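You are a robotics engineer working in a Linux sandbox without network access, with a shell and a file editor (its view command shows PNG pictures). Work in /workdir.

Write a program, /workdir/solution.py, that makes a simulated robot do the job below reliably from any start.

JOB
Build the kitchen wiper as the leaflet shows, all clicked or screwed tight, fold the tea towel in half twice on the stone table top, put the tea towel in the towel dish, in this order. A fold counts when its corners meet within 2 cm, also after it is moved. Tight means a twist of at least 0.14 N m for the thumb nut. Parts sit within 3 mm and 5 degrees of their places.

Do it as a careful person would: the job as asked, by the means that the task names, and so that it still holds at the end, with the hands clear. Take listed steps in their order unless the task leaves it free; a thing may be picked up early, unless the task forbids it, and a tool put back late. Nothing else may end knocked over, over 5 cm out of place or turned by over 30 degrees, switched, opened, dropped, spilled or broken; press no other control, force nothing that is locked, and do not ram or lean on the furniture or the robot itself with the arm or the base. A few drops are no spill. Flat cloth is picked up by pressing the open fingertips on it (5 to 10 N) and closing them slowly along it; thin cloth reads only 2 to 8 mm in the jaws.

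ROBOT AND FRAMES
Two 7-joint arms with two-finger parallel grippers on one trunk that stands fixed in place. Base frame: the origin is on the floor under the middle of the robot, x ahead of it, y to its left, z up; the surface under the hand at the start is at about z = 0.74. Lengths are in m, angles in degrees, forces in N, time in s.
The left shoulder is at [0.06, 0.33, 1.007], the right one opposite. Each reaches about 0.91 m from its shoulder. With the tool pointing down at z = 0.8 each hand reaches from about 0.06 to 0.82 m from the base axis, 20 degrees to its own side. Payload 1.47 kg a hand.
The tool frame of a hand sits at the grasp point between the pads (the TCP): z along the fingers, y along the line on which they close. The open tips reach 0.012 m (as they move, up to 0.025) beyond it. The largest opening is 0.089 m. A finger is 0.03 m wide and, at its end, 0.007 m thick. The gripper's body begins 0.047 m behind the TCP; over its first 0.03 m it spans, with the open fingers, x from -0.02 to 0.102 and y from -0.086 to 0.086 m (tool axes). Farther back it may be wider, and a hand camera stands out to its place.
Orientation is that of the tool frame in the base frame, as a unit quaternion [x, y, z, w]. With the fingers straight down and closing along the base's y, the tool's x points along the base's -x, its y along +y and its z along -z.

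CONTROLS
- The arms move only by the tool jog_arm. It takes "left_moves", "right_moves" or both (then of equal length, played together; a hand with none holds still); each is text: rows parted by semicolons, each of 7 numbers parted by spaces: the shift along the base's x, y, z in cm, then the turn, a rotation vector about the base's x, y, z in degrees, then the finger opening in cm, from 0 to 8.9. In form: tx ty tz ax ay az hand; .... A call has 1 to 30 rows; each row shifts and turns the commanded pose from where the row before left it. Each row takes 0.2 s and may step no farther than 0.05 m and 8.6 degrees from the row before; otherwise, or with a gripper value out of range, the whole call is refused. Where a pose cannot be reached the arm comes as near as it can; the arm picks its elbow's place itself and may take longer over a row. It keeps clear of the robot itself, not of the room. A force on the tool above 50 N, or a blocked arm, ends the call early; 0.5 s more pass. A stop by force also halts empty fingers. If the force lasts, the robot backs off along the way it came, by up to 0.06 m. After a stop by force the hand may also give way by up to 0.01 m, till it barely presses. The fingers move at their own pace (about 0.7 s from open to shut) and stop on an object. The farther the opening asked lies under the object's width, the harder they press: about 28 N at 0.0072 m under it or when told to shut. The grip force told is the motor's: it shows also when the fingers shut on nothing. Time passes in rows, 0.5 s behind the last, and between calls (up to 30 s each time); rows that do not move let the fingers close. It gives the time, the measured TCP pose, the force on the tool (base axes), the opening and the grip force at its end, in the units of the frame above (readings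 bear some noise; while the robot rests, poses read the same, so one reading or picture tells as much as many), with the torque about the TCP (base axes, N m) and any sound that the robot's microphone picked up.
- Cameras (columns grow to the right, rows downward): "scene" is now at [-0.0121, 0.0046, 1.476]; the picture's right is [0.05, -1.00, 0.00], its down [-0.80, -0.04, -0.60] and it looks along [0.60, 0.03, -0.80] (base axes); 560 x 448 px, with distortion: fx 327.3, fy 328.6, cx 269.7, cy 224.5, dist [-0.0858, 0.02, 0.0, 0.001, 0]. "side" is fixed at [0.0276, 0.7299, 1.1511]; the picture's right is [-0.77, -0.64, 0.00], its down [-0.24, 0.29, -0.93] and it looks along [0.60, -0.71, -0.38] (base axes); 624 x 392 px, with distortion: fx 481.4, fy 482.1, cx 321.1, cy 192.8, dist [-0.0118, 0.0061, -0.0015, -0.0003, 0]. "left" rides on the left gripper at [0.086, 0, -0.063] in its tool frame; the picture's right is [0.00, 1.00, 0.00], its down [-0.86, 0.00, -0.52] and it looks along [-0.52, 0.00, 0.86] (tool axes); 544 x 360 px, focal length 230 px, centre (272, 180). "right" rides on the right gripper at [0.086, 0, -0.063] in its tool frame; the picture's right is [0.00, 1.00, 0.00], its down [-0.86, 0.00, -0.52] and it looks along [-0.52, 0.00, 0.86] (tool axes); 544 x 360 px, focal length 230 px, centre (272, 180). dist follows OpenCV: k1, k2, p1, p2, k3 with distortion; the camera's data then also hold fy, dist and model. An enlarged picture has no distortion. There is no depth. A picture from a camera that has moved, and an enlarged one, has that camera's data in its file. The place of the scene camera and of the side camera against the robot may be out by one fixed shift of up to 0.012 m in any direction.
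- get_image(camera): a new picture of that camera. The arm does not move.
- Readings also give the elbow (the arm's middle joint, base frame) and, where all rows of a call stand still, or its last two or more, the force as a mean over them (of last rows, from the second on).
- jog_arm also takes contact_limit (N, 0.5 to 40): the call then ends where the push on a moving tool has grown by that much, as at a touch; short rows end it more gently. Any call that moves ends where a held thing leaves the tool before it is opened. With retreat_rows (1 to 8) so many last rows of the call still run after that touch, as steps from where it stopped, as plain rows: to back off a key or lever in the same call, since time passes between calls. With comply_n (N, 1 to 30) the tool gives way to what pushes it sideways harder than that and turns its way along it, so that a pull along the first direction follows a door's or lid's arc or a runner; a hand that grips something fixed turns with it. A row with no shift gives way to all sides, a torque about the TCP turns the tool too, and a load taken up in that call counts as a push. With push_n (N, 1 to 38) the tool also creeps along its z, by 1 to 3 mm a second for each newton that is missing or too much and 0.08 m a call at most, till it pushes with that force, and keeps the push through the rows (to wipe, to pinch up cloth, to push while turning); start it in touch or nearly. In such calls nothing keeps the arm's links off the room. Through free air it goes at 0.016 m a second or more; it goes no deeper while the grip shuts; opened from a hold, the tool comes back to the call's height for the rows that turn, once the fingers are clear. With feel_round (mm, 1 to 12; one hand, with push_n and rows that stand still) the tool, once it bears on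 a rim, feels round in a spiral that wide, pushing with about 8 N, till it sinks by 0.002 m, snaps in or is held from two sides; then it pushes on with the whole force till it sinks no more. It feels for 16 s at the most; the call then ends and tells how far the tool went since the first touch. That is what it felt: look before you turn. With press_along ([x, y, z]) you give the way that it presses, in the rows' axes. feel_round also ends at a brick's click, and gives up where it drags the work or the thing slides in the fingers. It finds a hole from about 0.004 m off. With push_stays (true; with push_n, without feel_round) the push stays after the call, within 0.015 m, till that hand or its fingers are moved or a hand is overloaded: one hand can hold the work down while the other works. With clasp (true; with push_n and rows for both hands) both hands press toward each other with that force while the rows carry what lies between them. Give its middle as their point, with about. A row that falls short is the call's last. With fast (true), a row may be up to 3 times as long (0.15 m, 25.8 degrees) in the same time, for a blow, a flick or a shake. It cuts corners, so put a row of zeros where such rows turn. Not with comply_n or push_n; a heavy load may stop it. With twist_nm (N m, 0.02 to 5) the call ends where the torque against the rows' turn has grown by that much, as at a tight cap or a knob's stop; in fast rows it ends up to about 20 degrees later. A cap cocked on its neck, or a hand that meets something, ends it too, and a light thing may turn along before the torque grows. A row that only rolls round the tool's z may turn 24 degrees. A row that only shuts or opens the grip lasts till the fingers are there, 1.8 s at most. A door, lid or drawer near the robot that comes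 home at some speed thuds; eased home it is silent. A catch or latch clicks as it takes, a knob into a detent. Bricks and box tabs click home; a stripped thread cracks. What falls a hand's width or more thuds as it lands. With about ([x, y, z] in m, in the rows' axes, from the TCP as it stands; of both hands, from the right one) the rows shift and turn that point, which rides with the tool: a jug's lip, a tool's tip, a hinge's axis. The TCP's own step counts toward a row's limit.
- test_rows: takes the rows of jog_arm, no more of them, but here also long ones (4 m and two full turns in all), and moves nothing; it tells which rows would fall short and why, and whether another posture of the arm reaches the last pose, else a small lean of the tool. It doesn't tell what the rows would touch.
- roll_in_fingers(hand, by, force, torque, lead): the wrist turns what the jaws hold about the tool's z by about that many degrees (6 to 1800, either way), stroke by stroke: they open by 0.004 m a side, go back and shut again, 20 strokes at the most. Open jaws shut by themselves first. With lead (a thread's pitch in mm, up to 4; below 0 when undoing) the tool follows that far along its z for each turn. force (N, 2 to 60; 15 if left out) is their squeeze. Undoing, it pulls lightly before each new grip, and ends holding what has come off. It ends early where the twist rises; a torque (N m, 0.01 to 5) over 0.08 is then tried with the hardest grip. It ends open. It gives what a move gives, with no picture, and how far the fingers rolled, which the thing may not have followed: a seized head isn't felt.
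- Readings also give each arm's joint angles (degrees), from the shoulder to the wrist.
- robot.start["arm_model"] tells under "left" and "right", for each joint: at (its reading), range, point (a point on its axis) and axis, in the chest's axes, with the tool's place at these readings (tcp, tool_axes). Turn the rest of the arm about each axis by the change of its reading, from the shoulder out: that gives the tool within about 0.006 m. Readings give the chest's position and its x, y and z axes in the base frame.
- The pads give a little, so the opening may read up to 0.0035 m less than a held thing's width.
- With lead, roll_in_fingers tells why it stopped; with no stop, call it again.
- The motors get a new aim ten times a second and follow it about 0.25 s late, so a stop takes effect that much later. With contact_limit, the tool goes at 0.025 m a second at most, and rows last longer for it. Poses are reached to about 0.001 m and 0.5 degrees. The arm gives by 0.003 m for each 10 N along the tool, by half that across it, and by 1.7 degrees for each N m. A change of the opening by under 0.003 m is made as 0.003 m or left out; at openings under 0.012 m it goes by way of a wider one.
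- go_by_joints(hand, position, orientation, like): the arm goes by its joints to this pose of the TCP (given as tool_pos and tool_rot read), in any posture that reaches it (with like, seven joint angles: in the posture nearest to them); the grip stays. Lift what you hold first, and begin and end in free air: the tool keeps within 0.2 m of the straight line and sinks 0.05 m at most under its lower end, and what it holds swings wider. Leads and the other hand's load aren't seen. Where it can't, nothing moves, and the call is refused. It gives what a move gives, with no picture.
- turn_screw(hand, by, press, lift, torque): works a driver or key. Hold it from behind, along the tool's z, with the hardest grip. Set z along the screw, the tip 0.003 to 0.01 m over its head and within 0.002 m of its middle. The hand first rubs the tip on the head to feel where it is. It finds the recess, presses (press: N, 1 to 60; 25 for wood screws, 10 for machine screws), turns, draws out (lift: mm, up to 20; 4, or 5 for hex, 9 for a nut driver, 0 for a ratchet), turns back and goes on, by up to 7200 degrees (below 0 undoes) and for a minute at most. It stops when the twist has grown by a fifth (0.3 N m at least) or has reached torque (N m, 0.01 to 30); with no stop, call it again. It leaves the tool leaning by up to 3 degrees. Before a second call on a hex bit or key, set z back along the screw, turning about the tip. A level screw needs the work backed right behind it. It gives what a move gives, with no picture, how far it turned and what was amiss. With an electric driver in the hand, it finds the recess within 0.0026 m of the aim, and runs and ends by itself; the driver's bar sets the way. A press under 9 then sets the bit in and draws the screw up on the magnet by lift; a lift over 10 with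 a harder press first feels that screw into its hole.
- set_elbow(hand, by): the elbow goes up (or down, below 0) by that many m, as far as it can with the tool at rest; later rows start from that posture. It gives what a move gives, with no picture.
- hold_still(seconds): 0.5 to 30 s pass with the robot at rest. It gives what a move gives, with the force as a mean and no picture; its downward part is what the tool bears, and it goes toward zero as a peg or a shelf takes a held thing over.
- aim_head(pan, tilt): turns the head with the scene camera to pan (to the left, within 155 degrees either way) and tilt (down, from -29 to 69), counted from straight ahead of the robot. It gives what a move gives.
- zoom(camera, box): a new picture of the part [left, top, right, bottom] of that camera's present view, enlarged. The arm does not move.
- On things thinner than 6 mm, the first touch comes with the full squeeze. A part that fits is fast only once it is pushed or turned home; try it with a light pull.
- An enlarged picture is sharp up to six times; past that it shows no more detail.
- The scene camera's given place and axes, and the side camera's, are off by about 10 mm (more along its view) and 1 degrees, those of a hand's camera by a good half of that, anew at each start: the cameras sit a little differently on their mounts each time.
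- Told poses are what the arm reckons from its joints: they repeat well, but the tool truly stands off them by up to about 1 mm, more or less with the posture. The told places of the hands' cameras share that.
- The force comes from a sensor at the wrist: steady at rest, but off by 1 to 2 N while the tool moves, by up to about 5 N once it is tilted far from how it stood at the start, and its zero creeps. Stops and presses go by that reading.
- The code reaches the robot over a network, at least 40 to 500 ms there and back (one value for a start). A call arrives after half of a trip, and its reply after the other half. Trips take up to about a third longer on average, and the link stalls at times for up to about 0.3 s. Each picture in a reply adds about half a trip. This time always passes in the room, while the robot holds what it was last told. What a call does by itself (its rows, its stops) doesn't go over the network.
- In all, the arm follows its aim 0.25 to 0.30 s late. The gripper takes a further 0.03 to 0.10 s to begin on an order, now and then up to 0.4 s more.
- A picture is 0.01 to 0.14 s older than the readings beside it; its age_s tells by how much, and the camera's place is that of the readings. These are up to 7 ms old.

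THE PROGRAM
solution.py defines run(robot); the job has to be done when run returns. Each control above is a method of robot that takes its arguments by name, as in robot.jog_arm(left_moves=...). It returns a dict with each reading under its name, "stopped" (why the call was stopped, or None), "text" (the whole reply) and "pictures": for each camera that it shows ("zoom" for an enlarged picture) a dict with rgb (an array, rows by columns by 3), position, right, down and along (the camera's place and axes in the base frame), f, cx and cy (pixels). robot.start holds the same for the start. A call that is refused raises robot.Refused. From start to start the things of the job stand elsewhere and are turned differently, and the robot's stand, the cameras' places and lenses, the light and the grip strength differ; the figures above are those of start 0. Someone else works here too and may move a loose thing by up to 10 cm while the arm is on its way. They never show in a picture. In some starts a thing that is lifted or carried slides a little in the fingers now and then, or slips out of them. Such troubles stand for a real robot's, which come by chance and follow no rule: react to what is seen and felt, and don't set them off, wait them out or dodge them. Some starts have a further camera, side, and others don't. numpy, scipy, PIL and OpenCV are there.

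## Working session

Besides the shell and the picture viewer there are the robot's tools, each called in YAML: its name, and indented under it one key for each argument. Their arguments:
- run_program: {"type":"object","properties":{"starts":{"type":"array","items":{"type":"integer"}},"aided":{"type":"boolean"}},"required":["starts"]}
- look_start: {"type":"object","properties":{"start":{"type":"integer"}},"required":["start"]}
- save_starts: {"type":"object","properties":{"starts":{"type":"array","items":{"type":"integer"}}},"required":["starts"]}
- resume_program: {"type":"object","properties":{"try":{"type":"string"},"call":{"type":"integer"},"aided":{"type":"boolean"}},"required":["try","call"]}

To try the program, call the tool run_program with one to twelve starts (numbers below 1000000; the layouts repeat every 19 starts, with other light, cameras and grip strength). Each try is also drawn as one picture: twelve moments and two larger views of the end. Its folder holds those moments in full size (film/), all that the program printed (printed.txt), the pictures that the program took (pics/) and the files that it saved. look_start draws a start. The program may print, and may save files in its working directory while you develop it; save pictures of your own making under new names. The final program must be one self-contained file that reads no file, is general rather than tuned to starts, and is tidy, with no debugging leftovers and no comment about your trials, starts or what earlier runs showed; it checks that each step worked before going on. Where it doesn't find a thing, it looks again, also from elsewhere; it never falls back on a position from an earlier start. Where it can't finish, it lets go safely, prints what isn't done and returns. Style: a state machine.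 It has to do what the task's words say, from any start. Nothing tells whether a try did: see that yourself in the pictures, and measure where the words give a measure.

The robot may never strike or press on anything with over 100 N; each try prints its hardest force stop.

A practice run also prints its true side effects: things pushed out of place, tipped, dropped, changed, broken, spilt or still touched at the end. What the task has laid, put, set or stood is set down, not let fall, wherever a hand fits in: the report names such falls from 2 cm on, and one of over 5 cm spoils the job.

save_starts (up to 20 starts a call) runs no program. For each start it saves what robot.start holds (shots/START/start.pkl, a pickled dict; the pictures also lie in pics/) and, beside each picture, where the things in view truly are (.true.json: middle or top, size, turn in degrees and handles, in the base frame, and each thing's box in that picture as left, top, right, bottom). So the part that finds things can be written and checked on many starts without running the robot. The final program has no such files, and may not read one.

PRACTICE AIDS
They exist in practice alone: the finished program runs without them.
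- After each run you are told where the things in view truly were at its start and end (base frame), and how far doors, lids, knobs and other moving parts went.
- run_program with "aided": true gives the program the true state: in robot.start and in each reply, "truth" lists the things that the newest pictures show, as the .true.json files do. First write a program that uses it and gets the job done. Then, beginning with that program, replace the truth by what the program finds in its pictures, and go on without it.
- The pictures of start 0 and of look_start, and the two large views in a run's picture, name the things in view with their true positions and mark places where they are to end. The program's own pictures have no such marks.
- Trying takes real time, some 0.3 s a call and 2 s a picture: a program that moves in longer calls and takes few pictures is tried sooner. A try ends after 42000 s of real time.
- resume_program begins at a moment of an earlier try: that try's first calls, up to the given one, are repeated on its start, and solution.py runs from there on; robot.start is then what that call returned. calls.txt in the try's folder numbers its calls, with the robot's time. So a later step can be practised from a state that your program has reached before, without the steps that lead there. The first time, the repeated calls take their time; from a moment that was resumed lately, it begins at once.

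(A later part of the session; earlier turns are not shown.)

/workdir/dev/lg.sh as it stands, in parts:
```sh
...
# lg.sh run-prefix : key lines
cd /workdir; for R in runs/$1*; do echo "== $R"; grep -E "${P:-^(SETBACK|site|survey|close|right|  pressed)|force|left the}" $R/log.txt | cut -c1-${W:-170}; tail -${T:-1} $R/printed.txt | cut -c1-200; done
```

View /workdir/runs/082_start204/film.png

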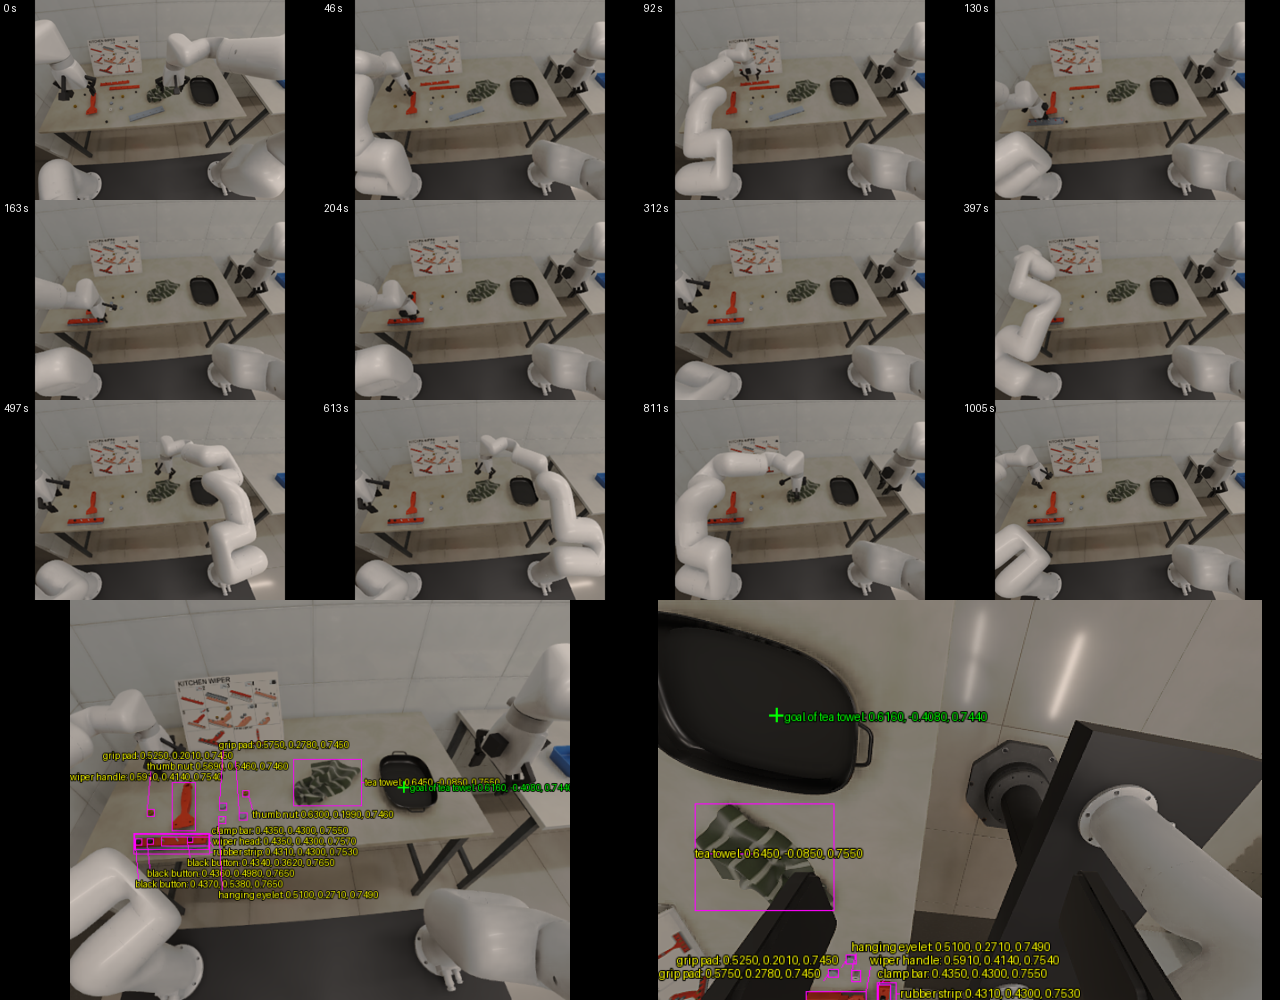

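View /workdir/pics/m.png

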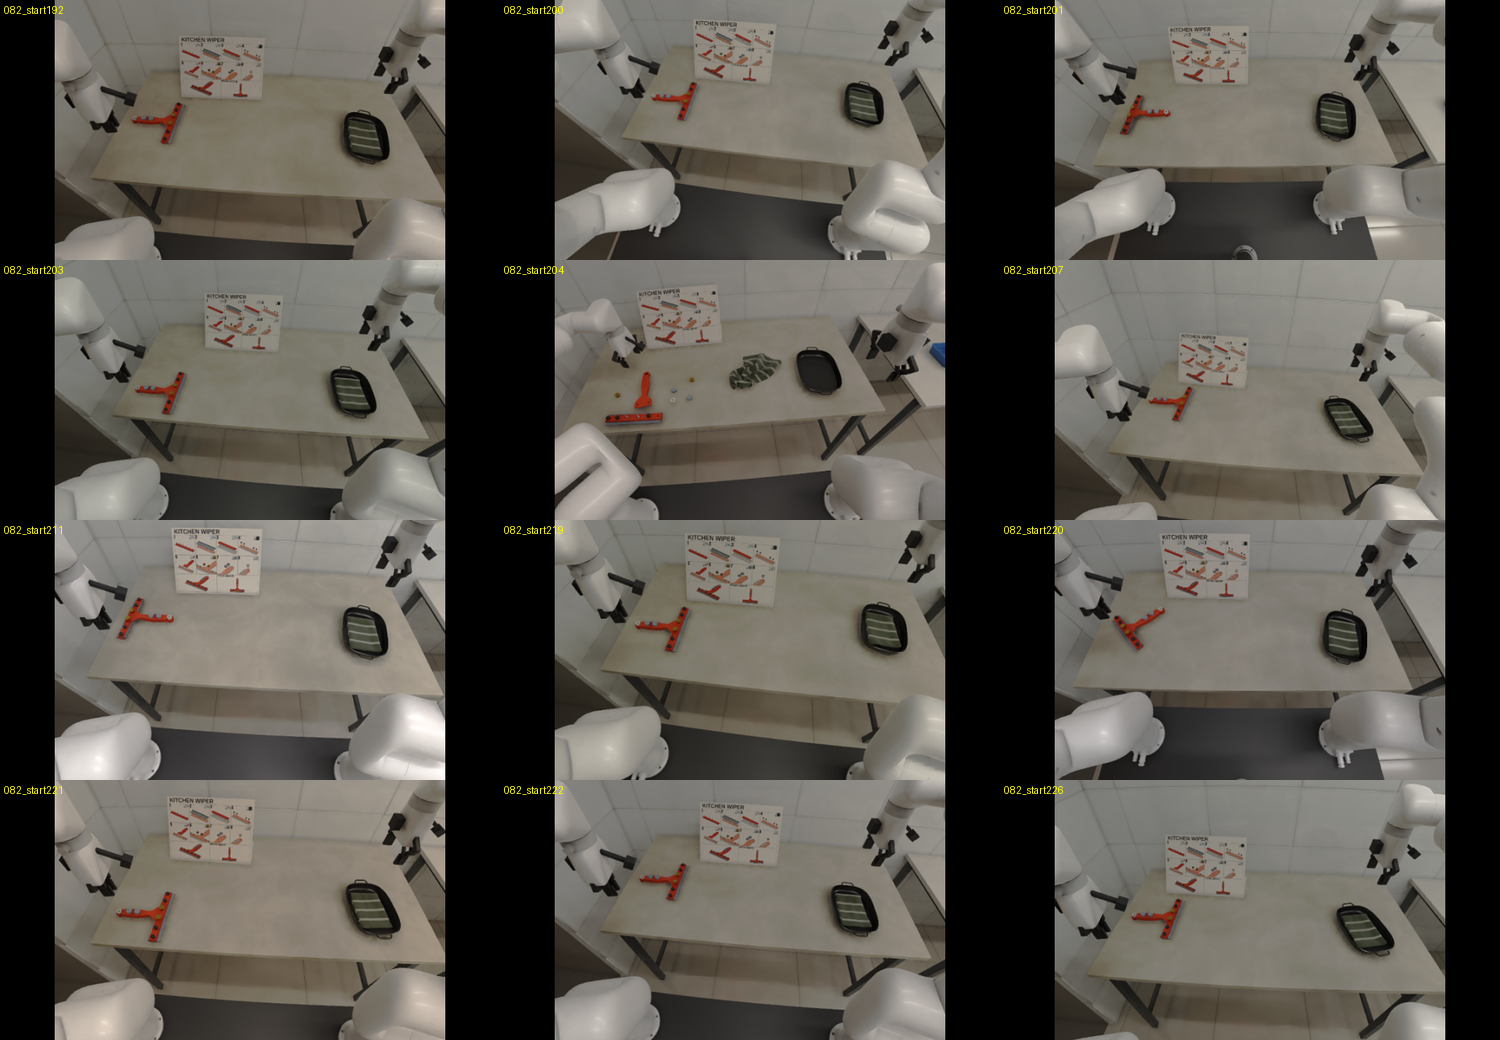

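```bash
cd /workdir; python3 -c "
import math; print('shoulder to button', round(math.dist([0.06,0.33,1.007],[0.944,0.518,0.748]),3))
import solution; print('run:', callable(solution.run))"
echo '--- imports'; grep -nE '^\s*(import|from) ' solution.py
echo '--- file access / aids / leftovers'; grep -nE '\bopen\(|pickle|json|imread|imwrite|np\.(load|save)|\.save\(|truth|aided|debug|TODO|XXX|environ|time\.sleep' solution.py
echo '--- prints'; grep -n 'print(' solution.py
echo '--- talk of trials'; grep -niE '\b(trial|start [0-9]+|earlier run|practice|layout [0-9]|seed)' solution.py
echo '--- comments'; grep -n '#' solution.py | head -30
echo '--- unused'; (cd dev && python3 t_unused.py)
cmp solution.py runs/082_start226/solution.py && echo 'identical to the file that was run'
echo '--- setbacks in the 23 good tries'; for r in runs/081_* runs/082_*; do [ $r = runs/082_start204 ] || grep -H Setback $r/printed.txt; done | sed 's#runs/##; s#/printed.txt##'
```

```text
shoulder to button 0.94
run: True
--- imports
2:import collections
3:import enum
4:import functools
5:import itertools
6:import math
7:import re
8:from dataclasses import dataclass, field, replace
10:import cv2
11:import numpy as np
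12:from scipy import ndimage, optimize, spatial
13:from scipy.spatial.transform import Rotation
2321:    from the first hand to the second, their distance, and the fingers' lean to the left of that line.
--- file access / aids / leftovers
--- prints
2423:    def footprint(self, width):
2856:            prints = kind.footprint(width) - kind.end + ends[:, None]
2868:                self.place = lay.footprint(width).mean(axis=0)
3337:                print(f"Setback in {self.state.name}: {setback}.")
3343:            print("The wiper is built, and the folded tea towel lies in its dish.")
3547:            print(f"Setback while letting go: {setback}.")
3550:        print("Not done:", ", ".join([*undone, "putting the tea towel in its dish."]))
--- talk of trials
--- comments
104:# ---------------------------------------------------------------- arms
112:GIVE, STRETCH = 0.00047, 0.00012  # m for each N of a push: along the fingers, and outwards
366:# ---------------------------------------------------------------- pictures and outlines
372:# Mixes of red, green and blue that are high on a part and low round it. The table is (1, 1, 1).
375:STONE = np.array([128, 121, 107], np.float32)  # the table top, to a camera with no colour cast
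617:# ---------------------------------------------------------------- the wiper's parts
618:# All parts have z = 0 at their underside. In the head's frame x runs along the head and y
619:# towards the end of the handle. Lengths in this section are in mm.
859:# ---------------------------------------------------------------- finding things
1137:# ---------------------------------------------------------------- the table and its other things
1347:# ---------------------------------------------------------------- picking up and putting down
1644:# ---------------------------------------------------------------- building the wiper
2013:# ---------------------------------------------------------------- seeing the tea towel
2250:# ---------------------------------------------------------------- handling cloth
2749:# ---------------------------------------------------------------- folding the tea towel
2752:SHORT_INSET, LONG_INSET = 28, 18  # mm from a corner to a pinch, along the edge
2757:RANKS = np.array([0, 1, 3, 6, 10, 16, 25, 40, 60, 90])  # of the places for a lay, those that are checked in full
2780:        self.open_side = 90  # where the free long edges of the twice folded towel face, counted from its last crease
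3198:# ---------------------------------------------------------------- looking over the table
3308:# ---------------------------------------------------------------- the state machine
3315:MAX_EXCESS = 0.0105  # of the twice folded towel's width, up to which its corners meet within 2 cm
--- unused
attrs never read set()
undefined set()
long lines 0 132
identical to the file that was run
--- setbacks in the 23 good tries
081_start174:Setback in SPREAD_TOWEL: the right hand did not pinch up the towel.
081_start174:Setback in LOOK_AT_TOWEL: jog_arm was refused: row 1 steps farther than a row can; nothing moved.
081_start176:Setback in TAKE_PART: the fingers missed the black button.
081_start176:Setback in FIT_PART: the black button does not sit well in the fingers.
081_start180:Setback in TAKE_PART: the clamp bar slipped out of the fingers.
081_start186:Setback in TAKE_PART: the grip pad is no longer where it was.
081_start186:Setback in TAKE_PART: the fingers missed the hanging eyelet.
081_start187:Setback in FOLD_CROSSWISE: the fingers did not catch both layers of the towel evenly.
081_start190:Setback in FIT_PART: the grip pad does not go on.
082_start201:Setback in TAKE_PART: the fingers missed the black button.
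082_start201:Setback in SHIFT_PART: the grip pad is no longer where it was.
082_start201:Setback in TAKE_PART: the fingers met something on their way to the grip pad.
082_start201:Setback in TAKE_PART: the fingers met something on their way to the grip pad.
082_start203:Setback in FIT_PART: the rubber strip slipped out of the fingers.
082_start207:Setback in FIT_PART: the black button slipped out of the fingers.
082_start220:Setback in NEXT_STEP: the wiper is no longer where it was.
082_start220:Setback in FIT_PART: the grip pad does not sit well in the fingers.
082_start220:Setback in TAKE_PART: the grip pad is no longer where it was.
```

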